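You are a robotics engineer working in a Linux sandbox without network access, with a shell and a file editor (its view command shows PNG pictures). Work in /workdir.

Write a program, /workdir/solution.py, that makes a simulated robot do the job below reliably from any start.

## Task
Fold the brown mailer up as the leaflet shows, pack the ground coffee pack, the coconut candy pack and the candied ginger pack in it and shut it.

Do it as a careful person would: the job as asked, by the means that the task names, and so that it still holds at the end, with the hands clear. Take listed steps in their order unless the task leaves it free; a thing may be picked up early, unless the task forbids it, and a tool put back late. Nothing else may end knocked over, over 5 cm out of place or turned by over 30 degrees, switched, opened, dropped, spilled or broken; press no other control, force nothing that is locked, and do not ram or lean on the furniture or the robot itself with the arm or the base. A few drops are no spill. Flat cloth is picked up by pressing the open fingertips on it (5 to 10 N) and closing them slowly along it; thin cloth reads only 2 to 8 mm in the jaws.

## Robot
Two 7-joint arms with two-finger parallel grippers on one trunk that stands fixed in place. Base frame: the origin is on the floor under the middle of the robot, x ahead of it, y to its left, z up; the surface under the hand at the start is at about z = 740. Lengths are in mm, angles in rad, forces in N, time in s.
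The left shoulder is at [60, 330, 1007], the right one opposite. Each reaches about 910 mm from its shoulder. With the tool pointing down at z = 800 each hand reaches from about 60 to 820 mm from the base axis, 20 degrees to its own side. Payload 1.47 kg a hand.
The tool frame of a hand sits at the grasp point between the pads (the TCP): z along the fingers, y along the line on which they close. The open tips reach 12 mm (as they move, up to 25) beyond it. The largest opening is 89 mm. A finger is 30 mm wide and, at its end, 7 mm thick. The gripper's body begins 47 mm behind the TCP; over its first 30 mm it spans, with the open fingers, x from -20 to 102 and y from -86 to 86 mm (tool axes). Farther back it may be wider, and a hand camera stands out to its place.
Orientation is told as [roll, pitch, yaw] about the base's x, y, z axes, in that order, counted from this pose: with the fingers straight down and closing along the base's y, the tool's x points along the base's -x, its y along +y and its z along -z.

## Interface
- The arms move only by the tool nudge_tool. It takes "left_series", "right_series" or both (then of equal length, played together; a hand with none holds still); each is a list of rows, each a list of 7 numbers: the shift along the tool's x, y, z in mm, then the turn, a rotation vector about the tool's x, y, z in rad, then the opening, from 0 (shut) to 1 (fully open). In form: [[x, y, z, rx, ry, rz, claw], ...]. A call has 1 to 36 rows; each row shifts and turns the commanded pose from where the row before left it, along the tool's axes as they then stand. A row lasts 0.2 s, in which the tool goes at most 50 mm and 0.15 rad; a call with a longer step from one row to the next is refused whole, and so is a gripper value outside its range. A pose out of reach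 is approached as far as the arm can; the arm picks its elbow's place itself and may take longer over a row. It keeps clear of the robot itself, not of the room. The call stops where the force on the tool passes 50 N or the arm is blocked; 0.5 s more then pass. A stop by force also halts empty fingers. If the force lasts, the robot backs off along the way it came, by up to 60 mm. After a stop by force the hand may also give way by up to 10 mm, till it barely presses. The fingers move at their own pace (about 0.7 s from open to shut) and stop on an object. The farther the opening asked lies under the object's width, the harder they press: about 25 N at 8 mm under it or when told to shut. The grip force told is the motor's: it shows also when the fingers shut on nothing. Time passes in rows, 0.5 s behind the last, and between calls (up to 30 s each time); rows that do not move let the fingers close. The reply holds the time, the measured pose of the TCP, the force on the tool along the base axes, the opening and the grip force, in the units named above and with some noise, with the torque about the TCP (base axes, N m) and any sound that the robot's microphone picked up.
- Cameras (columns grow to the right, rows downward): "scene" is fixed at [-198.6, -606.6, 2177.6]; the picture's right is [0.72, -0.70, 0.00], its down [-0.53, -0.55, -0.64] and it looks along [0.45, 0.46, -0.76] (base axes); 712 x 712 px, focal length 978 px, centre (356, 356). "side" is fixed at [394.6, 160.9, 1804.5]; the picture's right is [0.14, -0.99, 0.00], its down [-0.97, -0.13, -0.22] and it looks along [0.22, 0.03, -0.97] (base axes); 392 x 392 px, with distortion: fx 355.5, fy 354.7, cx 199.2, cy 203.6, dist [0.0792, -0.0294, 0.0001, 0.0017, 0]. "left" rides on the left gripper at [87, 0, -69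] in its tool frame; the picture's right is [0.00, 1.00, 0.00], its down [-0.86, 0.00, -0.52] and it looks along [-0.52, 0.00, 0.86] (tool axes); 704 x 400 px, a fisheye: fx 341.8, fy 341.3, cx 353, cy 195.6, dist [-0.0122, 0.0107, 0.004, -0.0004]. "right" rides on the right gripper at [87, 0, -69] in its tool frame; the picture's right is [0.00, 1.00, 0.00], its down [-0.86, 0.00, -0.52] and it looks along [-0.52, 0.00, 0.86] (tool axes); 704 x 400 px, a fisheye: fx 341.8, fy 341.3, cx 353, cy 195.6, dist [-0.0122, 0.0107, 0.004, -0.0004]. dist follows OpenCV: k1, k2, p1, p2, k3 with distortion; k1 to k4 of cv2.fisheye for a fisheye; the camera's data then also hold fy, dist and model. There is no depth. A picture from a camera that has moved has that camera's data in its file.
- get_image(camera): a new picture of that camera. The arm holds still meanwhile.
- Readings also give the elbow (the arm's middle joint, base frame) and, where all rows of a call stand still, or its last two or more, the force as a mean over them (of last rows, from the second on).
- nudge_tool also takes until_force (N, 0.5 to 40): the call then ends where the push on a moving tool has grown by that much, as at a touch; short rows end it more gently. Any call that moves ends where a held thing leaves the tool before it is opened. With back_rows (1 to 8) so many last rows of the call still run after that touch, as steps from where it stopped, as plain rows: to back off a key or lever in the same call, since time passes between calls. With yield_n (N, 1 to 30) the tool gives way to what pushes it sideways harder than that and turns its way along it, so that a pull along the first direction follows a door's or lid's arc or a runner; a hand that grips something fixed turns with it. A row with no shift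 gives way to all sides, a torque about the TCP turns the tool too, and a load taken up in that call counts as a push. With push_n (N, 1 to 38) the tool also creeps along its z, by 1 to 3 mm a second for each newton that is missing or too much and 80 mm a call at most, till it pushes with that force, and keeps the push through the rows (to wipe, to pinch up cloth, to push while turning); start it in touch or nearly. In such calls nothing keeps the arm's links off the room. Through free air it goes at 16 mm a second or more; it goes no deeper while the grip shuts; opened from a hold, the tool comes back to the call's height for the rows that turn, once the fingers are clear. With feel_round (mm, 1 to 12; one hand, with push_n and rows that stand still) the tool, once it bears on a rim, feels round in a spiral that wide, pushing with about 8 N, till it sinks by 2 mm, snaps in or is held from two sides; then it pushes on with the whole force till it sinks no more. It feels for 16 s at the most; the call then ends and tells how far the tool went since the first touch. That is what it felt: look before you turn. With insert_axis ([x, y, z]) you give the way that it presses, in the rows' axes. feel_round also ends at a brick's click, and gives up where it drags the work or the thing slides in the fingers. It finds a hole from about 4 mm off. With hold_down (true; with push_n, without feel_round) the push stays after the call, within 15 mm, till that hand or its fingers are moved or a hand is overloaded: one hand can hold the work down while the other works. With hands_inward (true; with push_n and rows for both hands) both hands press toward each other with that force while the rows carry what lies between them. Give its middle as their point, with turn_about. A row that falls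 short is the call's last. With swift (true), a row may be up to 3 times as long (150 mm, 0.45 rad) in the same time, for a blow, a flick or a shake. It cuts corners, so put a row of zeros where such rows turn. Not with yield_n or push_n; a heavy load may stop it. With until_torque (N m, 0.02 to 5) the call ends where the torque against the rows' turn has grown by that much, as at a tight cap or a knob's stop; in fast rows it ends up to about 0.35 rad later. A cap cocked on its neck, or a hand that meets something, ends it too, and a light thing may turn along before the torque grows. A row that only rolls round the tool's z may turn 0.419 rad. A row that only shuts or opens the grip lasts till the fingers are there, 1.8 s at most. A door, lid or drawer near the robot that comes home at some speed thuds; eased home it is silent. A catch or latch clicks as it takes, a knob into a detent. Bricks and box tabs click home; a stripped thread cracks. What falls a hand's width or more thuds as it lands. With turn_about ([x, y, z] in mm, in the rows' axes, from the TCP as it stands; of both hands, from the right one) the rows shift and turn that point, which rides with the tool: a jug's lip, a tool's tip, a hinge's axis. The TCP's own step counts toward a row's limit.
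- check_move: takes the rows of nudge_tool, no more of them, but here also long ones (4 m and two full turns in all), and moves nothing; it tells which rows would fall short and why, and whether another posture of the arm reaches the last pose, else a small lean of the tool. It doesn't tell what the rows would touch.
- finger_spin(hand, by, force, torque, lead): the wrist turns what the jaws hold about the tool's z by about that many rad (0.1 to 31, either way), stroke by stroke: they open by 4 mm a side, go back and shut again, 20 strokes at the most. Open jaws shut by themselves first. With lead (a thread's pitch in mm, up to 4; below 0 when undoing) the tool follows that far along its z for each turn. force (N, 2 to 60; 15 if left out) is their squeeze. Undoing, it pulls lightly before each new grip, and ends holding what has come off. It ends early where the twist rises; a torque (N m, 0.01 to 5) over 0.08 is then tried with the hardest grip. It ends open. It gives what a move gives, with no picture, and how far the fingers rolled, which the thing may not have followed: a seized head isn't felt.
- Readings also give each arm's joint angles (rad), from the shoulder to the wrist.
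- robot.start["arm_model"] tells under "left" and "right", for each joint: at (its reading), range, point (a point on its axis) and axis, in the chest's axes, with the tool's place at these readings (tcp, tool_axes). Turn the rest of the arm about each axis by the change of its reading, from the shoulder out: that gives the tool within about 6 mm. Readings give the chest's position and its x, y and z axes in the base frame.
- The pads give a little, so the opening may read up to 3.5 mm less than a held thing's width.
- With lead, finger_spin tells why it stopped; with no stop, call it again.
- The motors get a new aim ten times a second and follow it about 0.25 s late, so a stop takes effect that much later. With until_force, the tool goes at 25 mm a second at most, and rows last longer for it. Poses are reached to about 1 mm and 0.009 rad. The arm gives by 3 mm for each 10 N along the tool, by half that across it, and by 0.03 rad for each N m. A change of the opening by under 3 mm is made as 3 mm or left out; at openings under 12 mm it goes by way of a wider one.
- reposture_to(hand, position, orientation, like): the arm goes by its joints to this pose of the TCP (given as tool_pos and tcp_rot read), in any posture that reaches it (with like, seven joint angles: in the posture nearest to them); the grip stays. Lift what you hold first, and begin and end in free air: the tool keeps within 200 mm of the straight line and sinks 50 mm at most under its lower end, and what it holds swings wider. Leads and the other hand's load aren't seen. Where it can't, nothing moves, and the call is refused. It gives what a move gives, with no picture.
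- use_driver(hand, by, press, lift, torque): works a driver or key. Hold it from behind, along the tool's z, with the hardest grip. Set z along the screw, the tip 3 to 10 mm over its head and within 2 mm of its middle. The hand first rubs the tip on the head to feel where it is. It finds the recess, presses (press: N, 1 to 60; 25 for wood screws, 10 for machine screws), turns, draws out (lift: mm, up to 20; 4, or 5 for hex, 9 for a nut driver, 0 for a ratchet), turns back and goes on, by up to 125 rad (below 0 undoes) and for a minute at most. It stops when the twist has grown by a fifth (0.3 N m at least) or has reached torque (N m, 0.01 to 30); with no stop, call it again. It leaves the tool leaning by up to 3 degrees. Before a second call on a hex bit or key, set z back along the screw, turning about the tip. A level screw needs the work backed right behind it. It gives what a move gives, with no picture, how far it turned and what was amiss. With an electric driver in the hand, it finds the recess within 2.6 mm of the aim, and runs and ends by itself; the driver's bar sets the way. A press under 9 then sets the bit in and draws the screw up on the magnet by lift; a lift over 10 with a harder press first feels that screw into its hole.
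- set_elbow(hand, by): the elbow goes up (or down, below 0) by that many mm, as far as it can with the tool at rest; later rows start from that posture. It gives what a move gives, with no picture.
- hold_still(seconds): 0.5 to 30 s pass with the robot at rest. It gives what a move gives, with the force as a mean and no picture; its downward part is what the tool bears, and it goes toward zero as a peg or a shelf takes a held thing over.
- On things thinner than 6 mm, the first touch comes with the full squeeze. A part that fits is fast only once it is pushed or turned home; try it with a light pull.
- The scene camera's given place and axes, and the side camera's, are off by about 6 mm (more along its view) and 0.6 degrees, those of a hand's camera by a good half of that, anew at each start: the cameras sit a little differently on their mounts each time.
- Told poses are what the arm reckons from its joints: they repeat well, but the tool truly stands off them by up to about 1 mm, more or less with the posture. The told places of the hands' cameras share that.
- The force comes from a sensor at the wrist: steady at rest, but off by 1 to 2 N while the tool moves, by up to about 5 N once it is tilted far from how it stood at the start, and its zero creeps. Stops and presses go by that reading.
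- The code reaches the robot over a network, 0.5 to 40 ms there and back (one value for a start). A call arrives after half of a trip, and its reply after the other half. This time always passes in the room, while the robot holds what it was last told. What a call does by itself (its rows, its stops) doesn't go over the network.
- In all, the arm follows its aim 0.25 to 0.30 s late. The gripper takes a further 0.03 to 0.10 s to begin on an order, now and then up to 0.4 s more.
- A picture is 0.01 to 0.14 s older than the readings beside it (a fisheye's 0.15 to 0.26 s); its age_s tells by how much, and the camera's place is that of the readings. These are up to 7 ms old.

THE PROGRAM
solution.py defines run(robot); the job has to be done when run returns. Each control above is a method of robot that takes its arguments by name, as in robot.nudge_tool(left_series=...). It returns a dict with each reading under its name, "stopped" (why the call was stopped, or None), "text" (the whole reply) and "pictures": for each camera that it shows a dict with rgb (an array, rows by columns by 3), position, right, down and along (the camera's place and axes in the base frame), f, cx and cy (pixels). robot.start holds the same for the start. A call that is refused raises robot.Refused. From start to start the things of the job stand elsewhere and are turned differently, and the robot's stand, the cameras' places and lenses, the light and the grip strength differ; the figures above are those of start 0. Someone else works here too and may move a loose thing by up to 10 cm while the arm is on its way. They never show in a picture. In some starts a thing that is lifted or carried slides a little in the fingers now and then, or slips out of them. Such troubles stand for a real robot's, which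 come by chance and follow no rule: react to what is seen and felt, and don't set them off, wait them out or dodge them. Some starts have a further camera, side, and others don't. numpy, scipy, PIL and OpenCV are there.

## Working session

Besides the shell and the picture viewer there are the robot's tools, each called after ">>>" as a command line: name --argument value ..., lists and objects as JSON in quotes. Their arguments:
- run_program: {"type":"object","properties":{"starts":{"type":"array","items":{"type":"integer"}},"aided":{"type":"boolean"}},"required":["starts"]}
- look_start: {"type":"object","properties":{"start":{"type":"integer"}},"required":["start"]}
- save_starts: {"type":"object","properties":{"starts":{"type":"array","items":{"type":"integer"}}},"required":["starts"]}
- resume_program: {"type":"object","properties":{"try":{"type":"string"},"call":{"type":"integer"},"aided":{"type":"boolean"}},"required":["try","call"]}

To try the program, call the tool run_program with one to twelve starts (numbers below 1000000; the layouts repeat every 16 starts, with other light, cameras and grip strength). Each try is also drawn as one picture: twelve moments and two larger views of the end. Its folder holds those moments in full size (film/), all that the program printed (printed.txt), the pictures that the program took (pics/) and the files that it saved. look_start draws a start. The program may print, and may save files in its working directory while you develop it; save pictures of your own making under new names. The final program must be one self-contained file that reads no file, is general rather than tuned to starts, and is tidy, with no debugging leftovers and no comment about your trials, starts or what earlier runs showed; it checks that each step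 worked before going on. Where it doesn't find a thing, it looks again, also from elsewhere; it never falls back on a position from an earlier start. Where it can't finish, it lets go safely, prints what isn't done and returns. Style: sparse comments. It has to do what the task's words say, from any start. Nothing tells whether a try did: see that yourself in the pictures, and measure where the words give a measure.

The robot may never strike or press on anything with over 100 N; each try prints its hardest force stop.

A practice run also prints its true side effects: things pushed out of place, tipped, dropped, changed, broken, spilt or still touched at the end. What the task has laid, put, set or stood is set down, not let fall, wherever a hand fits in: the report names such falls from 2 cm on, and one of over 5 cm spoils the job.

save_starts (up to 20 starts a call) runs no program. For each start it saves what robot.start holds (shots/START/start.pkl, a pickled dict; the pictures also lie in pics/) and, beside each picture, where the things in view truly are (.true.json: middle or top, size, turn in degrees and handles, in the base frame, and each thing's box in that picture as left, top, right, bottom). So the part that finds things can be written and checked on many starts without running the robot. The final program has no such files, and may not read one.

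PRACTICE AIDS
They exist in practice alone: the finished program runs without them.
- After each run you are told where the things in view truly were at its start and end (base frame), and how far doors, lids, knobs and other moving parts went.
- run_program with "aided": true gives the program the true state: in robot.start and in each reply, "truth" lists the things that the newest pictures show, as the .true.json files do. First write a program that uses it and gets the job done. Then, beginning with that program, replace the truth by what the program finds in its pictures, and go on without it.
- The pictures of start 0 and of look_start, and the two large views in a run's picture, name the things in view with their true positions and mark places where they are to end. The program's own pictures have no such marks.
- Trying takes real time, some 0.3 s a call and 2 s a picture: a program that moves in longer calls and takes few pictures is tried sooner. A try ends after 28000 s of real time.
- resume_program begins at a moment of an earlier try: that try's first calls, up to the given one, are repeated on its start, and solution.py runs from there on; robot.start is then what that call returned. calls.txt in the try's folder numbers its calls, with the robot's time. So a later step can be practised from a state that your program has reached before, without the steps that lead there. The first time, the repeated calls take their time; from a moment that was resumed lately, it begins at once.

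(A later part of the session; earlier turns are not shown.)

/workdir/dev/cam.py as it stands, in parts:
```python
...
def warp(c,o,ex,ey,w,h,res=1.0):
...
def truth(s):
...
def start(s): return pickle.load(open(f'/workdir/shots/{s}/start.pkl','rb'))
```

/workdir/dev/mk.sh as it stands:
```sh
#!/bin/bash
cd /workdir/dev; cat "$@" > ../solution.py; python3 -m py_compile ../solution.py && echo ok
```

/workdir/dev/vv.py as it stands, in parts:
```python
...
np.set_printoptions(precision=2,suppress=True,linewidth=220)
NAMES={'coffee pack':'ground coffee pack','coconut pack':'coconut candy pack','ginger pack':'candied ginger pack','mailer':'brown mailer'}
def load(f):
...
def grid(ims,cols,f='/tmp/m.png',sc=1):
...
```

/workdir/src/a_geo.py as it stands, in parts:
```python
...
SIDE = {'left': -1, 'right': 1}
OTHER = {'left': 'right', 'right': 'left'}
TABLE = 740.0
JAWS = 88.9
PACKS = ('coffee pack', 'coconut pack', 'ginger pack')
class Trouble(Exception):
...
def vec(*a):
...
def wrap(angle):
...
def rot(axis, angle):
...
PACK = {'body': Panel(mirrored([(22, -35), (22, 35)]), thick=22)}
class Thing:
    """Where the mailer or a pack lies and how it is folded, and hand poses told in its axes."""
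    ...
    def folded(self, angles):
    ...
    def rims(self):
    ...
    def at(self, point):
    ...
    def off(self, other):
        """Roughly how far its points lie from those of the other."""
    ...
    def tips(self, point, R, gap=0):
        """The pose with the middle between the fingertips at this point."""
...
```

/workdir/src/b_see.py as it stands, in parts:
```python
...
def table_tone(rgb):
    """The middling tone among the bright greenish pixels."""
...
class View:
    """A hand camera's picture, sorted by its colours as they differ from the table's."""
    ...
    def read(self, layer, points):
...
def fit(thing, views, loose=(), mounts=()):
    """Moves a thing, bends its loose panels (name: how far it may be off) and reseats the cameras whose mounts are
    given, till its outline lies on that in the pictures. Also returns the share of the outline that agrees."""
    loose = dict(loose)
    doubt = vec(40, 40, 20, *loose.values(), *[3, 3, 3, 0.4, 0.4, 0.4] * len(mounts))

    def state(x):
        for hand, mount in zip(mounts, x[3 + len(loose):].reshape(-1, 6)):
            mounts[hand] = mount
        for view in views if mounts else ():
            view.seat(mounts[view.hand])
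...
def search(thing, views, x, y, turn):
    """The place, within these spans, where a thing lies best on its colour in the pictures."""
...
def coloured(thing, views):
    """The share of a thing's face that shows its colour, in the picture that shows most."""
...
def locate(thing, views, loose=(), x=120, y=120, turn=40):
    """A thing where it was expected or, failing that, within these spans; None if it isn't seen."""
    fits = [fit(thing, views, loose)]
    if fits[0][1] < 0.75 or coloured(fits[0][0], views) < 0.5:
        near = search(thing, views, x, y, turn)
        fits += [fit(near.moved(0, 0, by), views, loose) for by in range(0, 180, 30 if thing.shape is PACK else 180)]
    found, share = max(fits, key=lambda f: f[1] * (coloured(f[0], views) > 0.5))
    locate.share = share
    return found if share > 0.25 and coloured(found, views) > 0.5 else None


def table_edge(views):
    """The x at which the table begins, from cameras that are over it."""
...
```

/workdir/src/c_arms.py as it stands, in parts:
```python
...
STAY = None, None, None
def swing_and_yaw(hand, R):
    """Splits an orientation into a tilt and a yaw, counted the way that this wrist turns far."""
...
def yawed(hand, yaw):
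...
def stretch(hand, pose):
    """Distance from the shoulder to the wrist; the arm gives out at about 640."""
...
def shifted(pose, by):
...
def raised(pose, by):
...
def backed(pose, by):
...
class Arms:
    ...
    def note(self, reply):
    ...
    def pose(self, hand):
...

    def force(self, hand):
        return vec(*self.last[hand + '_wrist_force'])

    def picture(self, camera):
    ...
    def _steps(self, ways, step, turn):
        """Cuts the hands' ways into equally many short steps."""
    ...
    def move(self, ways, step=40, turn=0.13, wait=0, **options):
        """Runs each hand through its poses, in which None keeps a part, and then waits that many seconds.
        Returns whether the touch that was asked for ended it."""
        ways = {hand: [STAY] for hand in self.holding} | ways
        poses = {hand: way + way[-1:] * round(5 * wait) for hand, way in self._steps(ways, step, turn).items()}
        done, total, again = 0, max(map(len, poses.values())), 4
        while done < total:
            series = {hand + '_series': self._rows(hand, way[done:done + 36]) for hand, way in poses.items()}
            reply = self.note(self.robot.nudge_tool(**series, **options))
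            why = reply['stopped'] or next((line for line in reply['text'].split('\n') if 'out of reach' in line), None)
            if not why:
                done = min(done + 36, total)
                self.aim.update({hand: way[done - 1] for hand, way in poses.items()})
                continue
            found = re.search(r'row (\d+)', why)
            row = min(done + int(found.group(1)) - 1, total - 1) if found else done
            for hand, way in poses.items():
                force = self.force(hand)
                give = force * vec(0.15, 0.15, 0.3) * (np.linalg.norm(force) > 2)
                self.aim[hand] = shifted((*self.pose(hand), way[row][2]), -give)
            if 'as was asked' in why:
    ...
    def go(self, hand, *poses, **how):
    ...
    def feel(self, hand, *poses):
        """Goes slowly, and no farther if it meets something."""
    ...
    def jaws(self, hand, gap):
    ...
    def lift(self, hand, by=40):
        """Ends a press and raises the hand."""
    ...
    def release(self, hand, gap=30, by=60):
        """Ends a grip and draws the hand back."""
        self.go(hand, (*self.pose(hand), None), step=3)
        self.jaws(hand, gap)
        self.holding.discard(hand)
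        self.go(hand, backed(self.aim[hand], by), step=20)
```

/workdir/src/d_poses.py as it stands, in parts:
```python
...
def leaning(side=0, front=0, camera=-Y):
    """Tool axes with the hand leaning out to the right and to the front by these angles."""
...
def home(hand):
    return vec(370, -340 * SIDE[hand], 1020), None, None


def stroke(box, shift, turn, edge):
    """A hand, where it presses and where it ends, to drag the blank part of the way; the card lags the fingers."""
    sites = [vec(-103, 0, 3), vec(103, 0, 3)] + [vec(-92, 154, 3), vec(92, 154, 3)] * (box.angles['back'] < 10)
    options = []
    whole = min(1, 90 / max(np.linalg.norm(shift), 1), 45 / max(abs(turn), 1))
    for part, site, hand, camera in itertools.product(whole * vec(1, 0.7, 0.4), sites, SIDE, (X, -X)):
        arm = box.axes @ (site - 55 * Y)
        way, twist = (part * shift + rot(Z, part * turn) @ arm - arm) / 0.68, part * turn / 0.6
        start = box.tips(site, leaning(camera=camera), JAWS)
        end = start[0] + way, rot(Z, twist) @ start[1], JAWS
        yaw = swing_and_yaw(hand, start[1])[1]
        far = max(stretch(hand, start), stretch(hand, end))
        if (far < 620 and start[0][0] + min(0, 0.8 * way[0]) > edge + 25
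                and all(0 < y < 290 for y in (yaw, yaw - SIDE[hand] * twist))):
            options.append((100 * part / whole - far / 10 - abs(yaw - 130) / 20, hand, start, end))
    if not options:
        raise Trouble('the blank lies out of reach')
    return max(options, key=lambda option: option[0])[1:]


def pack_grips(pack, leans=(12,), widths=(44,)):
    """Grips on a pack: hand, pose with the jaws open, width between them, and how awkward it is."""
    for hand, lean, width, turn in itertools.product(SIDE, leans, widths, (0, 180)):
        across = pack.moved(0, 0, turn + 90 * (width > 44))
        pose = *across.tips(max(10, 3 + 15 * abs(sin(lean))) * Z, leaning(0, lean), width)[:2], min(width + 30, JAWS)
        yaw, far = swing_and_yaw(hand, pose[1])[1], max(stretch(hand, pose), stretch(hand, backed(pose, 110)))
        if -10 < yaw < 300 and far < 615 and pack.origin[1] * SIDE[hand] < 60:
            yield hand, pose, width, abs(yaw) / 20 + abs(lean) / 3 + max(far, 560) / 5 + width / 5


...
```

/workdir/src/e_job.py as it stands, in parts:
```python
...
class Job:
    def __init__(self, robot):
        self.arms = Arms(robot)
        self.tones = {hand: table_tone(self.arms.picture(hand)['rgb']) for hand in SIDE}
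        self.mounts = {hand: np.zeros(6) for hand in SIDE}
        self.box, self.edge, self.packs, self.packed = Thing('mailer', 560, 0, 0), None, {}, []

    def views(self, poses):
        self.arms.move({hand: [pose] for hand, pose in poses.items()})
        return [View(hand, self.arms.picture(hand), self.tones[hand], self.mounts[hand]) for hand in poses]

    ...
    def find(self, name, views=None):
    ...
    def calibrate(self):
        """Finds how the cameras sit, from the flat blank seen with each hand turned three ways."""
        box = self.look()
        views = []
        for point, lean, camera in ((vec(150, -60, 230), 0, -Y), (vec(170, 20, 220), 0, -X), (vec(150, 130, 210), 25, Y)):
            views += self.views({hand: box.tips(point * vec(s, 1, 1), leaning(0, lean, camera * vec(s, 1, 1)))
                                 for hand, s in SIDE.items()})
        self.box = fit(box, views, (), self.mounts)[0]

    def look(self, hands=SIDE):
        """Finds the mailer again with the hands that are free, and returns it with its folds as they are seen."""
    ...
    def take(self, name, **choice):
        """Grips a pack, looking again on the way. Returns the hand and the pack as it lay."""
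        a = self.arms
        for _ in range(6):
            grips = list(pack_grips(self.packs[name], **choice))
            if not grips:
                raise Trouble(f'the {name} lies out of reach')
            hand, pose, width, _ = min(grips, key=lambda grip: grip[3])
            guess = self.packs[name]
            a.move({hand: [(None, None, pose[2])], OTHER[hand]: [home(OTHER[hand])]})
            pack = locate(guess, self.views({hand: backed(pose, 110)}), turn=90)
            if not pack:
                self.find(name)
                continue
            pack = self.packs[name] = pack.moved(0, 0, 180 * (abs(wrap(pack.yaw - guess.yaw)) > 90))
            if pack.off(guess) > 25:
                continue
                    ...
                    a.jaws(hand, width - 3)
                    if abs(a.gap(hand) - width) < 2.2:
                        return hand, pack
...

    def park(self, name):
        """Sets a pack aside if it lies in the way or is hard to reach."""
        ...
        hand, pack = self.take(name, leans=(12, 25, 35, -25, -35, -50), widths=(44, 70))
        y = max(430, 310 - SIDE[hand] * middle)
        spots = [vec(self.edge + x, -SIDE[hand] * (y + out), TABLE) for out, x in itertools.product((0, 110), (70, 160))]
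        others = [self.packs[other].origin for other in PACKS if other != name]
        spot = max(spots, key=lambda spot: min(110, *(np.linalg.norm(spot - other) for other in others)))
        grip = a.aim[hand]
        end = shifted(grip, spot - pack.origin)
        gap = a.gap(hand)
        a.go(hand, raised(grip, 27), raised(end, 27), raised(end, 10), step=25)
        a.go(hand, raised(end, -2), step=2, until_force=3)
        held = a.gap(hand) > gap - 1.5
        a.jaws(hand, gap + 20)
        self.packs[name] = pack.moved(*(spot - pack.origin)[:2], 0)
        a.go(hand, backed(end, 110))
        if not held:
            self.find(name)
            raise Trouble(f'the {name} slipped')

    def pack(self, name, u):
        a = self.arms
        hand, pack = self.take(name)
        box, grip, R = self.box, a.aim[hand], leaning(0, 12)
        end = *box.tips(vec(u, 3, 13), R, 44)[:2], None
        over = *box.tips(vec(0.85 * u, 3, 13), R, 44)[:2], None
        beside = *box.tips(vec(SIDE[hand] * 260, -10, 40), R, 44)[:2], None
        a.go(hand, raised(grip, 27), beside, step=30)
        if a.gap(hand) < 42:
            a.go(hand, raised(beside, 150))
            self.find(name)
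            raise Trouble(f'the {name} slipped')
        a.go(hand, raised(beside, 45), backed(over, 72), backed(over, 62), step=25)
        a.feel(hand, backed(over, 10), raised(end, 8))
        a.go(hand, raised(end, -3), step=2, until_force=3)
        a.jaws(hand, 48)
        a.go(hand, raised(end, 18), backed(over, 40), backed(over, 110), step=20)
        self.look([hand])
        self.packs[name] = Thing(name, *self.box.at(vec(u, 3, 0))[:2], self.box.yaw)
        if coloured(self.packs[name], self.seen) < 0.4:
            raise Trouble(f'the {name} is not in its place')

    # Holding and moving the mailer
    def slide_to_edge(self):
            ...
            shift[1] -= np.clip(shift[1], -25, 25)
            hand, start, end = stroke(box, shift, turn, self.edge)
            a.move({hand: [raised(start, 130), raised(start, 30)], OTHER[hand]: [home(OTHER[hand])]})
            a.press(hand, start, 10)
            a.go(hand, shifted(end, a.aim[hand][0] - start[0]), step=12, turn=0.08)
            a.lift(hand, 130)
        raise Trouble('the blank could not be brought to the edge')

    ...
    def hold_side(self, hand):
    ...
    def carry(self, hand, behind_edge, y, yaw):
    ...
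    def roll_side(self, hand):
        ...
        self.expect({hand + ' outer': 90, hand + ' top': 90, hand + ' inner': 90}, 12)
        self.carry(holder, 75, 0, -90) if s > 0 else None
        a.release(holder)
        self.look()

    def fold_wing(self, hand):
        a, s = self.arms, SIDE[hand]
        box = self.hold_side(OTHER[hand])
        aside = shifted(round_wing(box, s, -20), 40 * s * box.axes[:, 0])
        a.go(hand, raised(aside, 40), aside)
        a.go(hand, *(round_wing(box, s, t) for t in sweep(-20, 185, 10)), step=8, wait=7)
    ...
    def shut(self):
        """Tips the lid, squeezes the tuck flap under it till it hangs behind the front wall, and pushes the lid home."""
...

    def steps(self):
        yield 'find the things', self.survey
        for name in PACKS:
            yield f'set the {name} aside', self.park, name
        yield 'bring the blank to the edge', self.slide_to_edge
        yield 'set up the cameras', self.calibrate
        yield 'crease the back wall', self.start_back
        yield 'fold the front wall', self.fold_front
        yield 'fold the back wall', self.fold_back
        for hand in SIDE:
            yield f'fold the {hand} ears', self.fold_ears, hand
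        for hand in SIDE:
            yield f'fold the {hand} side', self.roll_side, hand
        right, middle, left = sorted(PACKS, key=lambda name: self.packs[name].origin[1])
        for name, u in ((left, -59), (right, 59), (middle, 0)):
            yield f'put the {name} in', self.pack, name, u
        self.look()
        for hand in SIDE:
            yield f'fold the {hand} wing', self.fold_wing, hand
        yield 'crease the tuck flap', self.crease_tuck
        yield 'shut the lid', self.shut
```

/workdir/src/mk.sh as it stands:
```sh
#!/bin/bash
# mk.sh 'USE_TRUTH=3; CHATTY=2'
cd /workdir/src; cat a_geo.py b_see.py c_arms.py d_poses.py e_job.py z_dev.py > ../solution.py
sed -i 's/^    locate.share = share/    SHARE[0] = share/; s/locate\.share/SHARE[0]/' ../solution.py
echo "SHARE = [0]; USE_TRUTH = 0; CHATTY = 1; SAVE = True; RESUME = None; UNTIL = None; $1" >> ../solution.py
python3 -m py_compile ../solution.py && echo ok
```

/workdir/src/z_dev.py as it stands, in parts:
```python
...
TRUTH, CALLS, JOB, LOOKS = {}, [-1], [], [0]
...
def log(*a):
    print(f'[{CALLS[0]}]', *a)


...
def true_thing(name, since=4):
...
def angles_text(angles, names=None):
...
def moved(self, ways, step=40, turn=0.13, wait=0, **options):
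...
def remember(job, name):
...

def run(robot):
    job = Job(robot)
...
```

View /tmp/m.png

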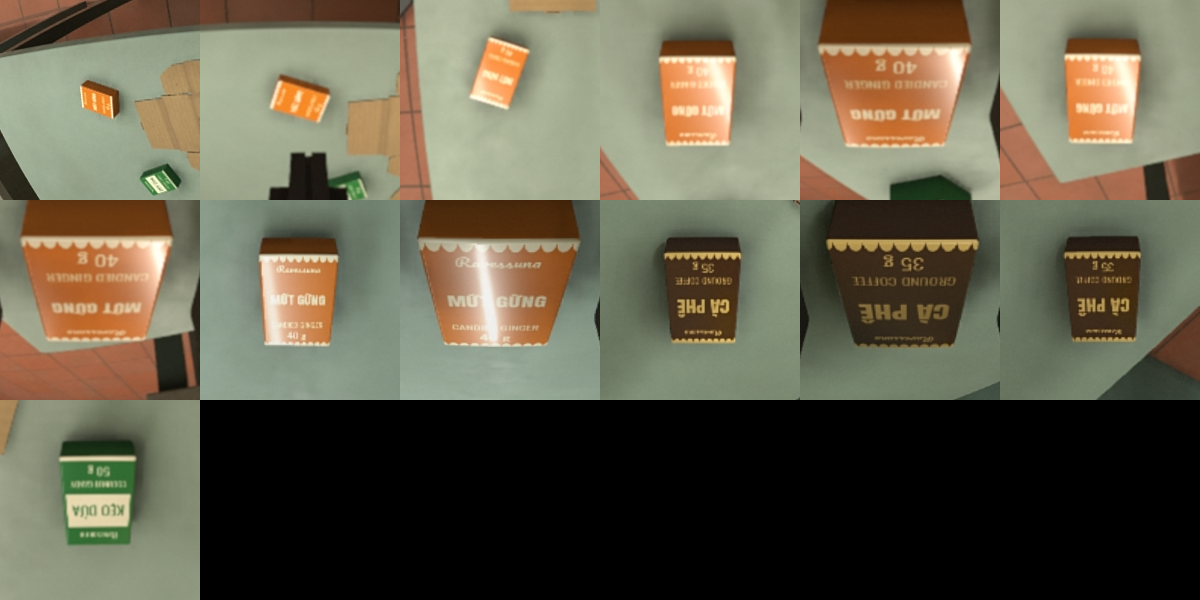

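```bash
cd /workdir; cat > /tmp/t.py <<'E'
import sys; sys.path.insert(0,'/workdir/dev')
from vv import *
from cam import warp
ims=[]
for s in range(16):
    S=start(s); T=truth(s); c=S['pictures']['scene']
    im=warp(c,(1300,1000,740),(0,-1,0),(-1,0,0),400,240,5.0)[...,::-1].copy()
    for y in (-600,-500,500,600): cv2.line(im,((1000-y)//5,0),((1000-y)//5,240),(255,0,0),1)
    cv2.putText(im,str(s),(5,20),0,0.7,(0,255,255),2)
    ims.append(im)
    V=[View(h,S['pictures'][h],table_tone(S['pictures'][h]['rgb']),np.zeros(6)) for h in SIDE]
    print(s,table_edge(V),T['brown mailer']['centre'][:2],T['brown mailer']['yaw'],[(n[:6],T[NAMES[n]]['centre'][:2],T[NAMES[n]]['yaw']) for n in PACKS if NAMES[n] in T],[k for k in T if 'mailer' not in k and 'pack' not in k])
grid(ims,4)
E
python3 /tmp/t.py
```

```text
0 423 [550.0, 61.0] -67.0 [('coffee', [597.0, 452.0], 20.0), ('coconu', [620.0, -225.0], -167.0), ('ginger', [812.0, -37.0], 159.0)] []
1 229 [334.0, -13.0] -78.0 [('coffee', [422.0, 334.0], 89.0), ('coconu', [641.0, -224.0], 40.0), ('ginger', [380.0, -297.0], -35.0)] ['leaflet']
2 421 [614.0, 119.0] -80.0 [('coffee', [720.0, 360.0], 70.0), ('coconu', [668.0, -252.0], 176.0), ('ginger', [650.0, -348.0], -26.0)] []
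3 469 [579.0, -25.0] -100.0 [('coffee', [772.0, 155.0], 94.0), ('coconu', [681.0, -295.0], 81.0), ('ginger', [760.0, -416.0], -57.0)] []
4 423 [544.0, 13.0] -63.0 [('coffee', [581.0, 308.0], 102.0), ('coconu', [591.0, -294.0], -63.0), ('ginger', [718.0, -229.0], -77.0)] []
5 425 [612.0, 123.0] 13.0 [('coffee', [626.0, 475.0], -90.0), ('coconu', [710.0, -220.0], 70.0), ('ginger', [638.0, -69.0], -73.0)] []
6 515 [685.0, -60.0] 104.0 [('coffee', [687.0, 341.0], 26.0), ('coconu', [880.0, -351.0], -165.0), ('ginger', [668.0, -361.0], -4.0)] []
7 423 [572.0, 72.0] -87.0 [('coffee', [580.0, 370.0], 35.0), ('coconu', [694.0, -144.0], -159.0), ('ginger', [524.0, -211.0], 161.0)] []
8 421 [604.0, -128.0] -128.0 [('coffee', [624.0, 220.0], -49.0), ('coconu', [612.0, -358.0], 166.0), ('ginger', [644.0, -491.0], -43.0)] []
9 379 [650.0, -45.0] 89.0 [('coffee', [547.0, 319.0], 15.0), ('coconu', [457.0, -234.0], -149.0), ('ginger', [655.0, -343.0], 124.0)] []
10 471 [675.0, 28.0] 63.0 [('coffee', [558.0, 272.0], 116.0), ('coconu', [557.0, -300.0], 85.0), ('ginger', [822.0, -378.0], 47.0)] []
11 375 [552.0, 119.0] -135.0 [('coffee', [494.0, 332.0], -118.0), ('coconu', [538.0, -194.0], 68.0), ('ginger', [682.0, -264.0], 18.0)] []
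12 371 [518.0, -87.0] -87.0 [('coffee', [441.0, 233.0], 163.0), ('coconu', [475.0, -390.0], -26.0), ('ginger', [602.0, -340.0], 120.0)] []
13 419 [582.0, 19.0] -101.0 [('coffee', [569.0, 350.0], 164.0), ('coconu', [636.0, -279.0], -58.0), ('ginger', [728.0, -189.0], 103.0)] []
14 377 [459.0, -26.0] -96.0 [('coffee', [480.0, 271.0], 76.0), ('coconu', [561.0, -276.0], -162.0), ('ginger', [761.0, -184.0], 12.0)] []
15 423 [633.0, 36.0] 152.0 [('coffee', [574.0, 273.0], 92.0), ('coconu', [601.0, -257.0], 100.0), ('ginger', [483.0, -292.0], -99.0)] []
```

View /tmp/m.png

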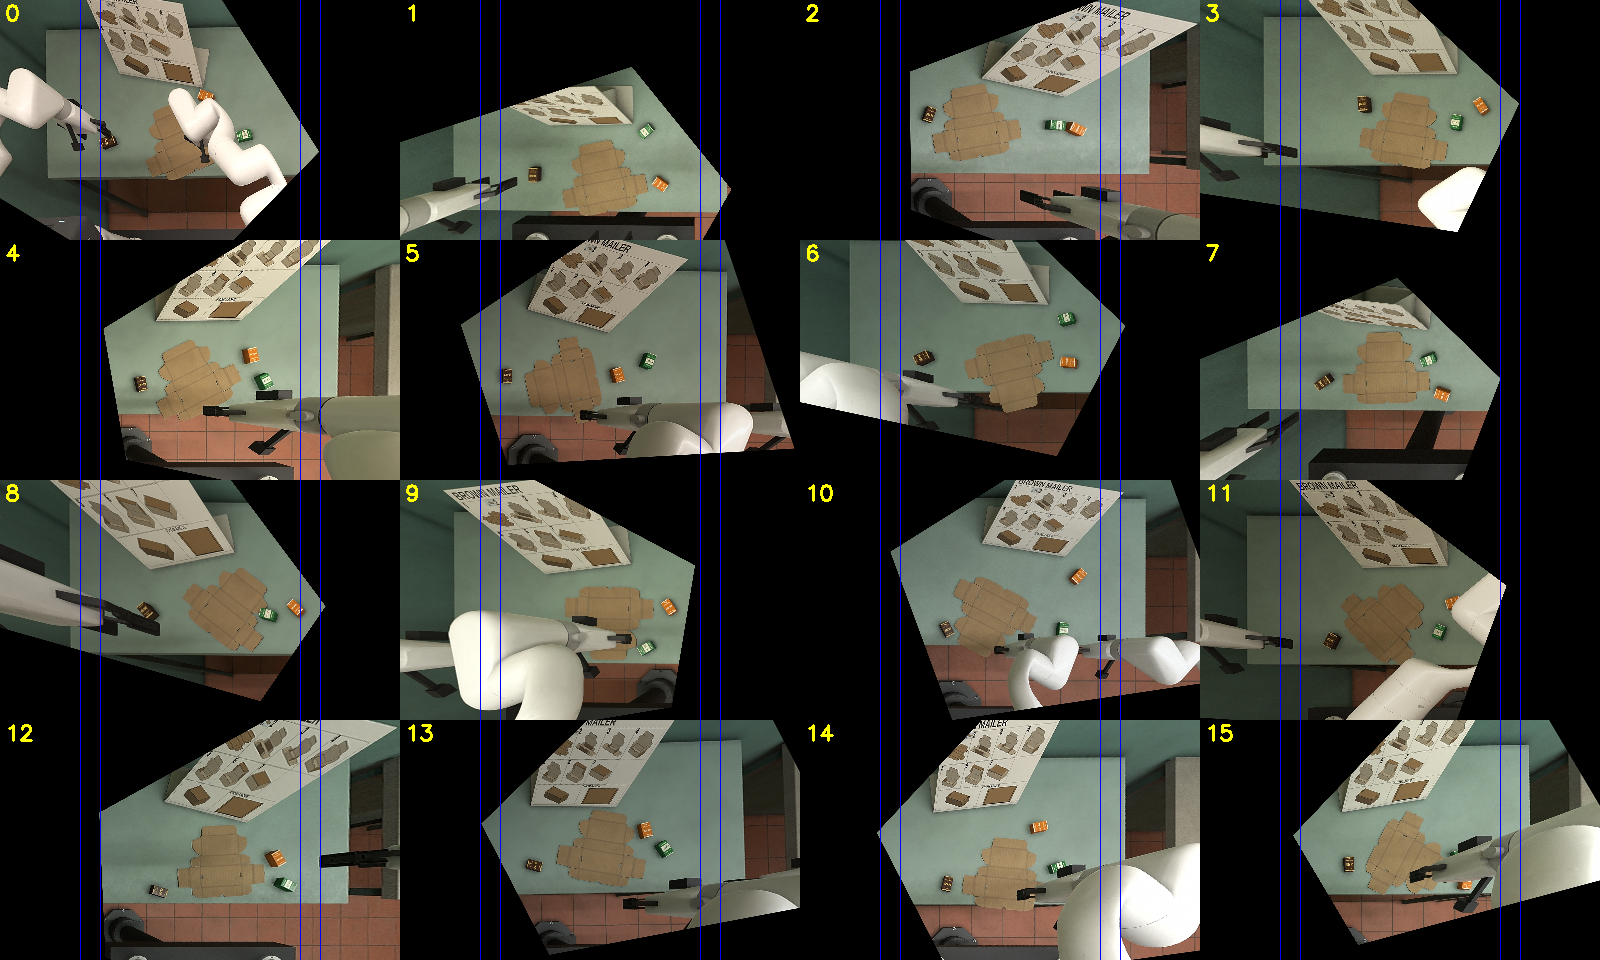

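```bash
cd /workdir; python3 - <<'E'
import re
p='src/d_poses.py'; s=open(p).read()
a=s.index('def stroke('); b=s.index('def pack_grips')
s=s[:a]+'''def stroke(box, shift, turn, edge):
    """A drag of the blank part of the way: the hand, where it presses, where it ends and where the blank should.
    The card lags the fingers a little."""
    sites = [vec(u, 0, 3) for u in (-103, 0, 103)]
    if box.angles['back'] < 10:
        sites += [vec(u, v, 3) for u in (-70, 0, 70) for v in (78, 154)]
    options = []
    whole = min(1, 100 / max(np.linalg.norm(shift), 1), 50 / max(abs(turn), 1))
    for part, site, hand, camera in itertools.product(whole * vec(1, 0.7, 0.4), sites, SIDE, (X, -X, Y, -Y)):
        goal = box.moved(*part * shift[:2], part * turn)
        goal = goal.moved(*(box.at(55 * Y) + part * shift - goal.at(55 * Y))[:2], 0)
        start, twist = box.tips(site, leaning(camera=camera), JAWS), part * turn / 0.75
        end = start[0] + (goal.at(site) - box.at(site)) / 0.85, rot(Z, twist) @ start[1], JAWS
        yaw = swing_and_yaw(hand, start[1])[1] - SIDE[hand] * vec(0, twist)
        far, near = max(stretch(hand, start), stretch(hand, end)), min(start[0][0], end[0][0]) - edge
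        if far < 615 and near > 30 and 0 < yaw.min() and yaw.max() < 280:
            cost = max(far, 520) / 10 + abs(yaw - 110).max() / 20 - min(near, 70) / 4 - 100 * part / whole
            options.append((cost, hand, start, end, goal))
    if not options:
        raise Trouble('the blank lies out of reach')
    return min(options, key=lambda option: option[0])[1:]


'''+s[b:]
open(p,'w').write(s)
E
cat > /tmp/s.py <<'E'
import sys; sys.path.insert(0,'/workdir/dev')
from vv import *
for f in ('c_arms','d_poses'): exec(open(f'/workdir/src/{f}.py').read())
E=[430,240,430,480,430,430,531,430,430,385,480,385,380,430,385,430]
for s in range(16):
  m=truth(s)['brown mailer']
  for et,er in ((.68,.5),(1,.85)):
    box=Thing('mailer',*m['centre'][:2],m['yaw']); edge=E[s]; txt=''; far=0; low=999
    for i in range(16):
        turn, shift = wrap(-90 - box.yaw), vec(edge + 108, 0, TABLE) - box.at(55 * Y)
        if abs(turn) < 5 and abs(box.origin[0] - edge - 53) < 9 and abs(shift[1]) < 45: break
        shift[1] -= np.clip(shift[1], -25, 25)
        try: hand,st,en,goal=stroke(box,shift,turn,edge)
        except Trouble: txt+=' FAIL'; break
        tw=np.degrees(Rotation.from_matrix(en[1]@st[1].T).as_rotvec()[2]); site=box.axes.T@(st[0]-box.origin); site[2]=0
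        for k in np.linspace(.2,1,5):
            b=box.moved(0,0,k*er*tw); b=b.moved(*(box.at(site)+k*et*(en[0]-st[0])-b.at(site))[:2],0)
            far=max(far,b.rims()[0][:,0].max()-edge); low=min(low,b.at(55*Y)[0]-edge)
        box=b; txt+=f' {hand[0]}({site[0]:.0f},{site[1]:.0f},y{swing_and_yaw(hand,st[1])[1]:.0f}{-SIDE[hand]*tw:+.0f})'
    print(s,i,f'far{far:.0f} com{low:.0f}',txt)
E
python3 /tmp/s.py
```

```text
0 2 far370 com112  l(-70,78,y113-31) l(-70,78,y98-10)
0 2 far364 com98  l(-70,78,y113-31) r(70,78,y93-4)
1 2 far347 com111  l(-70,78,y102-16) l(-70,78,y94-5)
1 1 far343 com102  l(-70,78,y102-16)
2 3 far431 com111  l(-103,-0,y100-8) l(-70,78,y96-8) l(-70,78,y92-3)
2 2 far424 com101  l(-103,-0,y100-8) l(-70,78,y93-4)
3 2 far351 com111  r(70,78,y100-13) r(70,78,y93-4)
3 1 far346 com101  r(70,78,y100-13)
4 2 far363 com113  l(-70,78,y117-36) l(-70,78,y99-12)
4 1 far358 com100  l(-70,78,y117-36)
5 4 far388 com112  l(0,0,y103-67) l(-70,78,y160-67) l(-70,78,y126-48) l(-70,78,y102-16)
5 3 far380 com107  l(0,0,y103-67) l(-70,78,y136-62) r(70,78,y96-8)
6 6 far344 com102  r(-0,78,y166-67) r(0,78,y133-67) r(-0,78,y99-67) r(70,78,y156-67) r(70,78,y123-44) r(70,78,y101-15)
6 3 far338 com103  r(-0,78,y166-67) r(-0,78,y109-67) r(70,78,y143-67)
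7 2 far383 com112  l(-70,78,y93-4) l(-70,78,y91-1)
7 2 far376 com94  l(-70,78,y93-4) r(70,78,y90-0)
8 3 far410 com111  r(0,0,y128-29) r(70,78,y114-31) r(-0,78,y98-10)
8 2 far407 com102  r(0,0,y128-29) r(0,78,y103-18)
9 7 far416 com110  r(-70,78,y91+67) l(0,154,y146-67) r(0,0,y68+67) r(-70,78,y101+67) l(-70,78,y136-61) l(-70,78,y105-20) l(-70,78,y95-7)
9 4 far406 com108  r(-70,78,y91+67) r(0,0,y58+67) l(-70,78,y156-67) l(-70,78,y99-12)
10 6 far377 com110  l(0,78,y153-67) l(-70,78,y120-67) l(-70,78,y176-67) l(-70,78,y143-67) l(-70,78,y110-26) l(-70,78,y97-9)
10 4 far374 com108  l(0,78,y153-67) l(-70,78,y186-67) l(-70,78,y130-53) l(-70,78,y85+7)
11 3 far392 com110  r(70,78,y135-53) r(70,78,y108-24) r(0,78,y96-8)
11 1 far388 com106  r(70,78,y135-53)
12 2 far380 com112  r(-0,78,y87+4) l(-70,78,y91-1)
12 2 far373 com96  r(-0,78,y87+4) r(-70,78,y90-0)
13 2 far396 com113  r(70,78,y101-15) r(70,78,y94-5)
13 2 far387 com91  r(70,78,y101-15) l(-70,78,y91-2)
14 1 far327 com112  r(0,78,y96-8)
14 1 far325 com104  r(0,78,y96-8)
15 5 far412 com110  r(70,78,y118-67) r(70,78,y175-67) r(70,78,y141-67) r(70,78,y108-24) r(70,78,y96-8)
15 2 far409 com111  r(70,78,y118-67) r(70,78,y151-67)
```

```bash
cd /workdir; python3 - <<'E'
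def sub(p,*pairs):
    s=open(p).read()
    for a,b in pairs:
        assert s.count(a)==1,(p,a,s.count(a))
        s=s.replace(a,b)
    open(p,'w').write(s)
sub('src/d_poses.py',
("""    whole = min(1, 100 / max(np.linalg.norm(shift), 1), 50 / max(abs(turn), 1))
    for part, site, hand, camera in itertools.product(whole * vec(1, 0.7, 0.4), sites, SIDE, (X, -X, Y, -Y)):
        goal = box.moved(*part * shift[:2], part * turn)
""","""    shift, turn = shift * min(1, 100 / max(np.linalg.norm(shift), 1)), np.clip(turn, -50, 50)
    for part, site, hand, camera in itertools.product((1, 0.7, 0.4), sites, SIDE, (X, -X, Y, -Y)):
        goal = box.moved(0, 0, part * turn)
"""),
("100 * part / whole","100 * part"))
sub('src/b_see.py',
("""    if fits[0][1] < 0.75 or coloured(fits[0][0], views) < 0.5:
        near = search(thing, views, x, y, turn)
        fits += [fit(near.moved(0, 0, by), views, loose) for by in range(0, 180, 30 if thing.shape is PACK else 180)]
""","""    locate.share = fits[0][1]
    if fits[0][1] > 0.7 and fits[0][0].off(thing) < 20:
        return fits[0][0]
    near = search(thing, views, x, y, turn)
    fits += [fit(near.moved(0, 0, by), views, loose) for by in range(0, 180, 30 if thing.shape is PACK else 180)]
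"""))
sub('src/c_arms.py',
("""            reply = self.note(self.robot.nudge_tool(**series, **options))
""","""            try:
                reply = self.note(self.robot.nudge_tool(**series, **options))
            except self.robot.Refused as refusal:
                raise Trouble(refusal)
"""),
("""        self.go(hand, backed(self.aim[hand], by), step=20)
""","""        self.go(hand, backed(self.aim[hand], by), step=20)

    def back_off(self):
        \"\"\"Lets go and draws the hands up, first the one that was working.\"\"\"
        for hand in sorted(SIDE, key=self.holding.__contains__):
            with suppress(Trouble):
                self.release(hand, 30 if self.aim[hand][2] < 1 < self.gap(hand) < 25 else None)
            self.holding.discard(hand)
            with suppress(Trouble):
                self.go(hand, raised(self.aim[hand], max(0, 980 - self.aim[hand][0][2])), step=20)
"""))
sub('src/a_geo.py',("import re\n","import re\nfrom contextlib import suppress\n"))
s=open('src/e_job.py').read()
a=s.index("    def steps(self):")
s=s[:a]+'''    def steps(self):
        return [
            ('find the things', self.survey),
            *((f'set the {name} aside', self.park, name) for name in PACKS),
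            ('bring the blank to the edge', self.slide_to_edge),
            ('set up the cameras', self.calibrate),
            ('crease the back wall', self.start_back),
            ('fold the front wall', self.fold_front),
            ('fold the back wall', self.fold_back),
            *((f'fold the {hand} ears', self.fold_ears, hand) for hand in SIDE),
            *((f'fold the {hand} side', self.roll_side, hand) for hand in SIDE),
            ('set the mailer straight', self.straighten),
            *((f'put the {name} in', self.pack, name, u) for name, u in zip(PACKS, (-59, 59, 0))),
            *((f'fold the {hand} wing', self.fold_wing, hand) for hand in SIDE),
            ('crease the tuck flap', self.crease_tuck),
            ('shut the lid', self.shut),
        ]

    def manage(self, name, step, *details):
        for attempt in range(3):
            try:
                if attempt and self.edge:
                    self.look()
                step(*details)
                return True
            except Trouble as trouble:
                print(f'Trying to {name}: {trouble}')
                self.arms.back_off()
        return False


def run(robot):
    job = Job(robot)
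    left = job.steps()
    while left and job.manage(*left[0]):
        left.pop(0)
    print('Not done: ' + ', '.join(step[0] for step in left) if left else 'The mailer is packed and shut.')
'''
open('src/e_job.py','w').write(s)
sub('src/e_job.py',
("""{hand: table_tone(self.arms.picture(hand)['rgb']) for hand in SIDE}""","""{hand: table_tone(self.arms.picture(hand)['rgb']) for hand in SIDE}"""),
("""poses.items()})
        return [View""","""poses.items()}, wait=0.6)
        return [View"""),
("""((vec(150, -60, 230), 0, -Y), (vec(170, 20, 220), 0, -X), (vec(150, 130, 210), 25, Y)):""",
 """((vec(150, -60, 230), 0, -Y), (vec(150, 130, 210), 25, Y), (vec(130, 40, 220), 0, X)):"""),
("""        y = max(430, 310 - SIDE[hand] * middle)
""","""        y = np.clip(310 - SIDE[hand] * middle, 420, 460)
"""),
("""itertools.product((0, 110), (70, 160))""","""itertools.product((0, 100), (70, 170))"""),
("""key=lambda spot: min(110, ""","""key=lambda spot: min(99, """),
("""        end = shifted(grip, spot - pack.origin)
        gap = a.gap(hand)
        a.go(hand, raised(grip, 27), raised(end, 27), raised(end, 10), step=25)
        a.go(hand, raised(end, -2), step=2, until_force=3)
        held = a.gap(hand) > gap - 1.5
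        a.jaws(hand, gap + 20)
        self.packs[name] = pack.moved(*(spot - pack.origin)[:2], 0)
        a.go(hand, backed(end, 110))
        if not held:
            self.find(name)
            raise Trouble(f'the {name} slipped')
""","""        a.go(hand, raised(grip, 27), step=25)
        held = self.set_down(hand, shifted(grip, spot - pack.origin))
        self.packs[name] = pack.moved(*(spot - pack.origin)[:2], 0)
        if not held:
            self.find(name)
            raise Trouble(f'the {name} slipped')
"""),
("""    def park(self, name):""","""    def set_down(self, hand, pose):
        \"\"\"Sets a pack on the table and leaves it. Returns whether it was still in the jaws.\"\"\"
        a = self.arms
        a.go(hand, raised(pose, 27), raised(pose, 12), step=25)
        a.go(hand, raised(pose, -2), step=2, until_force=3)
        held = a.grips(hand)
        a.release(hand, min(a.gap(hand) + 20, JAWS), 110)
        return held

    def park(self, name):"""),
("""                    if abs(a.gap(hand) - width) < 2.2:""","""                    if a.grips(hand) and a.gap(hand) < width + 2:"""),
("""        box, grip, R = self.box, a.aim[hand], leaning(0, 12)
        end = *box.tips(vec(u, 3, 13), R, 44)[:2], None
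        over = *box.tips(vec(0.85 * u, 3, 13), R, 44)[:2], None
        beside = *box.tips(vec(SIDE[hand] * 260, -10, 40), R, 44)[:2], None
        a.go(hand, raised(grip, 27), beside, step=30)
        if a.gap(hand) < 42:
            a.go(hand, raised(beside, 150))
            self.find(name)
            raise Trouble(f'the {name} slipped')
        a.go(hand, raised(beside, 45), backed(over, 72), backed(over, 62), step=25)
        a.feel(hand, backed(over, 10), raised(end, 8))
        a.go(hand, raised(end, -3), step=2, until_force=3)
        a.jaws(hand, 48)
        a.go(hand, raised(end, 18), backed(over, 40), backed(over, 110), step=20)
        self.look([hand])
        self.packs[name] = Thing(name, *self.box.at(vec(u, 3, 0))[:2], self.box.yaw)
        if coloured(self.packs[name], self.seen) < 0.4:
            raise Trouble(f'the {name} is not in its place')
""","""        grip = a.aim[hand]

        def holding(*point):
            return *self.box.tips(vec(*point), leaning(0, 12), 44)[:2], None

        beside = holding(SIDE[hand] * 240, -10, 40)
        a.go(hand, raised(grip, 27), beside, step=30)
        self.look([OTHER[hand]])
        if not a.grips(hand):
            a.go(hand, raised(beside, 150))
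            self.find(name)
            raise Trouble(f'the {name} slipped')
        end, over = holding(u, 3, 13), holding(0.85 * u, 3, 13)
        a.go(hand, raised(beside, 45), backed(over, 72), backed(over, 62), step=25)
        if not a.go(hand, backed(over, 12), raised(end, 10), step=10, until_force=6):
            a.go(hand, raised(end, -3), step=2, until_force=3)
        if a.pose(hand)[0][2] > end[0][2] + 12:
            a.go(hand, backed(over, 72), raised(beside, 45), step=25)
            self.set_down(hand, grip)
            raise Trouble(f'the {name} did not go in')
        a.jaws(hand, 48)
        a.go(hand, raised(end, 18), backed(over, 40), backed(over, 110), step=20)
        self.look()
        self.packs[name] = Thing(name, *self.box.at(vec(u, 3, 0))[:2], self.box.yaw)
        if coloured(self.packs[name], self.seen) < 0.2:
            raise Trouble(f'the {name} is not in its place')
"""),
("""            hand, start, end = stroke(box, shift, turn, self.edge)
""","""            hand, start, end, goal = stroke(box, shift, turn, self.edge)
"""),
("""            a.lift(hand, 130)
        raise""","""            self.box = goal.folded(self.box.angles)
            a.lift(hand, 130)
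        raise"""),
("""        self.carry(holder, 75, 0, -90) if s > 0 else None
        a.release(holder)
        self.look()
""","""        a.release(holder)
        self.look()

    def straighten(self):
        self.hold_side('left')
        self.carry('left', 75, 0, -90)
        self.arms.release('left')
"""),
)
sub('src/c_arms.py',("""    def force(self, hand):""","""    def grips(self, hand):
        \"\"\"Whether something keeps the jaws from shutting as far as they were told.\"\"\"
        return self.gap(hand) > self.aim[hand][2] + 1.2

    def force(self, hand):"""),
("30 if self.aim[hand][2] < 1 < self.gap(hand) < 25 else None","min(self.gap(hand) + 22, JAWS) if self.grips(hand) else None"))
s=open('src/z_dev.py').read()
a=s.index("def run(robot):")
s=s[:a]+'''_manage, _steps, _calibrate, _coloured = Job.manage, Job.steps, Job.calibrate, coloured


def snapshot(job):
    for c in ('scene', 'left', 'right'): job.arms.picture(c)
    if TRUTH:
        box = true_thing('mailer')
        log('  truth', box.origin[:2], f'{box.yaw:.1f}', angles_text(box.angles), [(n[:3], *np.int32(box.axes.T @ (vec(*TRUTH[NAMES[n]]['centre']) - box.origin)).tolist(), round(wrap(2 * (TRUTH[NAMES[n]]['yaw'] - box.yaw)) / 2)) for n in PACKS if NAMES[n] in TRUTH])


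def managed(job, name, step, *details):
    JOB[:] = job, name
    remember(job, name)
    log(f"===== {name} t={job.arms.last['t']:.0f} edge {job.edge} clicks {job.arms.clicks}")
    if name == UNTIL: return False

    def watched(*details):
        try:
            step(*details)
        except Trouble as trouble:
            log('TROUBLE', trouble, [f'{f.name}:{f.lineno}' for f in traceback.extract_tb(sys.exc_info()[2])][1:5])
            snapshot(job)
            if not RETRY: raise SystemExit
            raise
        if step.__name__ == 'calibrate': log('mounts', job.mounts)
        if step.__name__ == 'pack': log('colour', [round(coloured(job.packs[details[0]], [v]), 2) for v in job.seen])
        if TRUTH and step.__name__ in ('pack', 'shut', 'roll_side'): snapshot(job)

    return _manage(job, name, watched, *details)


def resumed(job):
    steps = _steps(job)
    if not RESUME: return steps
    state = pickle.load(open(RESUME, 'rb'))
    job.tones, job.mounts, job.edge = state['tones'], state['mounts'], state['edge']
    job.box, job.packs = Thing(*state['box']), {n: Thing(*p) for n, p in state['packs'].items()}
    CALLS[0] += state['calls']
    return steps[[s[0] for s in steps].index(state['step']):]


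Job.manage, Job.steps, _run = managed, resumed, run


def run(robot):
    try:
        _run(robot)
    except SystemExit:
        pass
'''
s=s.replace("    print(f'[{CALLS[0]}]', *a)","    with open('log.txt', 'a') as f: print(f'[{CALLS[0]}]', *a, file=f)")
open('src/z_dev.py','w').write(s)
sub('src/mk.sh',("UNTIL = None;","UNTIL = None; RETRY = True;"))
E
python3 /tmp/s.py | cut -c1-150; src/mk.sh "USE_TRUTH=3; CHATTY=2"; grep -n "SHARE" solution.py; python3 -c "
import sys; sys.path.insert(0,'dev')
from cam import start
print(start(3).keys(), start(3)['pictures'].keys())"; nproc
```

```text
0 2 far370 com112  l(-70,78,y113-31) l(-70,78,y98-10)
0 2 far364 com98  l(-70,78,y113-31) r(70,78,y93-4)
1 2 far347 com111  l(-70,78,y102-16) l(-70,78,y94-5)
1 1 far343 com102  l(-70,78,y102-16)
2 3 far431 com111  l(-103,-0,y100-13) l(-70,78,y93-4) l(-70,78,y91-1)
2 2 far424 com101  l(-103,-0,y100-13) l(-70,78,y89+2)
3 2 far351 com111  r(70,78,y100-13) r(70,78,y93-4)
3 1 far346 com101  r(70,78,y100-13)
4 2 far363 com113  l(-70,78,y117-36) l(-70,78,y99-12)
4 1 far358 com100  l(-70,78,y117-36)
5 4 far387 com112  l(0,0,y103-67) l(-70,78,y160-67) l(-70,78,y126-48) l(-70,78,y102-16)
5 3 far379 com108  l(0,0,y103-67) l(-70,78,y136-62) r(70,78,y96-8)
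6 6 far347 com103  r(-0,78,y166-67) r(-0,78,y133-67) l(0,0,y81+67) r(-0,78,y156-67) r(70,78,y123-44) r(70,78,y101-15)
6 3 far344 com104  r(-0,78,y166-67) l(0,0,y71+67) r(70,78,y143-67)
7 2 far383 com112  l(-70,78,y93-4) l(-70,78,y91-1)
7 2 far376 com94  l(-70,78,y93-4) r(70,78,y90-1)
8 3 far413 com111  r(0,0,y128-51) r(70,78,y103-17) r(-0,78,y94-6)
8 2 far411 com102  r(0,0,y128-51) r(-0,78,y85+7)
9 7 far367 com92  r(-0,78,y91+67) l(-0,78,y146-67) r(0,0,y68+67) r(103,-0,y101+67) l(0,78,y136-61) l(-70,78,y105-20) l(-70,78,y95-7)
9 4 far367 com94  r(-0,78,y91+67) r(0,0,y58+67) l(-70,154,y156-67) l(-70,78,y99-12)
10 6 far356 com110  l(0,78,y153-67) l(-0,78,y120-67) l(0,78,y176-67) l(-70,78,y143-67) l(-70,78,y110-26) l(-70,78,y97-9)
10 4 far357 com101  l(0,78,y153-67) r(0,0,y84+67) l(-70,78,y130-53) l(-70,78,y85+7)
11 3 far393 com110  r(70,78,y135-60) r(70,78,y105-20) r(-0,78,y95-7)
11 2 far389 com106  r(70,78,y135-60) l(-70,78,y96-8)
12 2 far380 com112  r(-0,78,y87+4) l(-70,78,y91-1)
12 2 far373 com96  r(-0,78,y87+4) r(-70,78,y90-1)
13 2 far396 com113  r(70,78,y101-15) r(70,78,y94-5)
13 2 far387 com91  r(70,78,y101-15) l(-70,78,y91-2)
14 1 far327 com112  r(0,78,y96-8)
14 1 far325 com104  r(0,78,y96-8)
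15 5 far405 com110  r(-0,154,y118-67) r(0,78,y175-67) r(70,78,y141-67) r(70,78,y108-24) r(70,78,y96-8)
15 2 far396 com100  r(-0,154,y118-67) r(0,78,y151-67)
ok
316:    SHARE[0] = fits[0][1]
322:    SHARE[0] = share
1143:    share, true = SHARE[0], true_thing(thing.name)
1237:SHARE = [0]; USE_TRUTH = 0; CHATTY = 1; SAVE = True; RESUME = None; UNTIL = None; RETRY = True; USE_TRUTH=3; CHATTY=2
dict_keys(['stopped', 'text', 't', 'left_tool_pos', 'left_tcp_rot', 'left_wrist_force', 'left_torque', 'left_gripper_width', 'left_grip_force', 'left_joint angles', 'left_elbow', 'right_tool_pos', 'right_tcp_rot', 'right_wrist_force', 'right_torque', 'right_gripper_width', 'right_grip_force', 'right_joint angles', 'right_elbow', 'chest position', 'chest axes', 'pictures', 'arm_model']) dict_keys(['scene', 'right', 'left', 'side'])
2
```

```bash
cd /workdir; cat > dev/sub.py <<'E'
def sub(p,*pairs):
    p='/workdir/src/'+p; s=open(p).read()
    for a,b in pairs:
        assert s.count(a)==1,(p,a,s.count(a))
        s=s.replace(a,b)
    open(p,'w').write(s)
E
cd dev; python3 - <<'E'
from sub import sub
sub('d_poses.py',("return vec(370, -340 * SIDE[hand], 1020), None, None","return vec(390, -340 * SIDE[hand], 1020), yawed(hand, 45), None"))
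sub('e_job.py',("""        self.arms.move({hand: [pose] for hand, pose in poses.items()}, wait=0.6)
""","""        with suppress(Trouble):
            self.arms.move({hand: [pose] for hand, pose in poses.items()})
        self.arms.move(dict.fromkeys(poses, [STAY]))
"""))
E
cd ..; src/mk.sh "USE_TRUTH=3; CHATTY=2"
```

```text
ok
```

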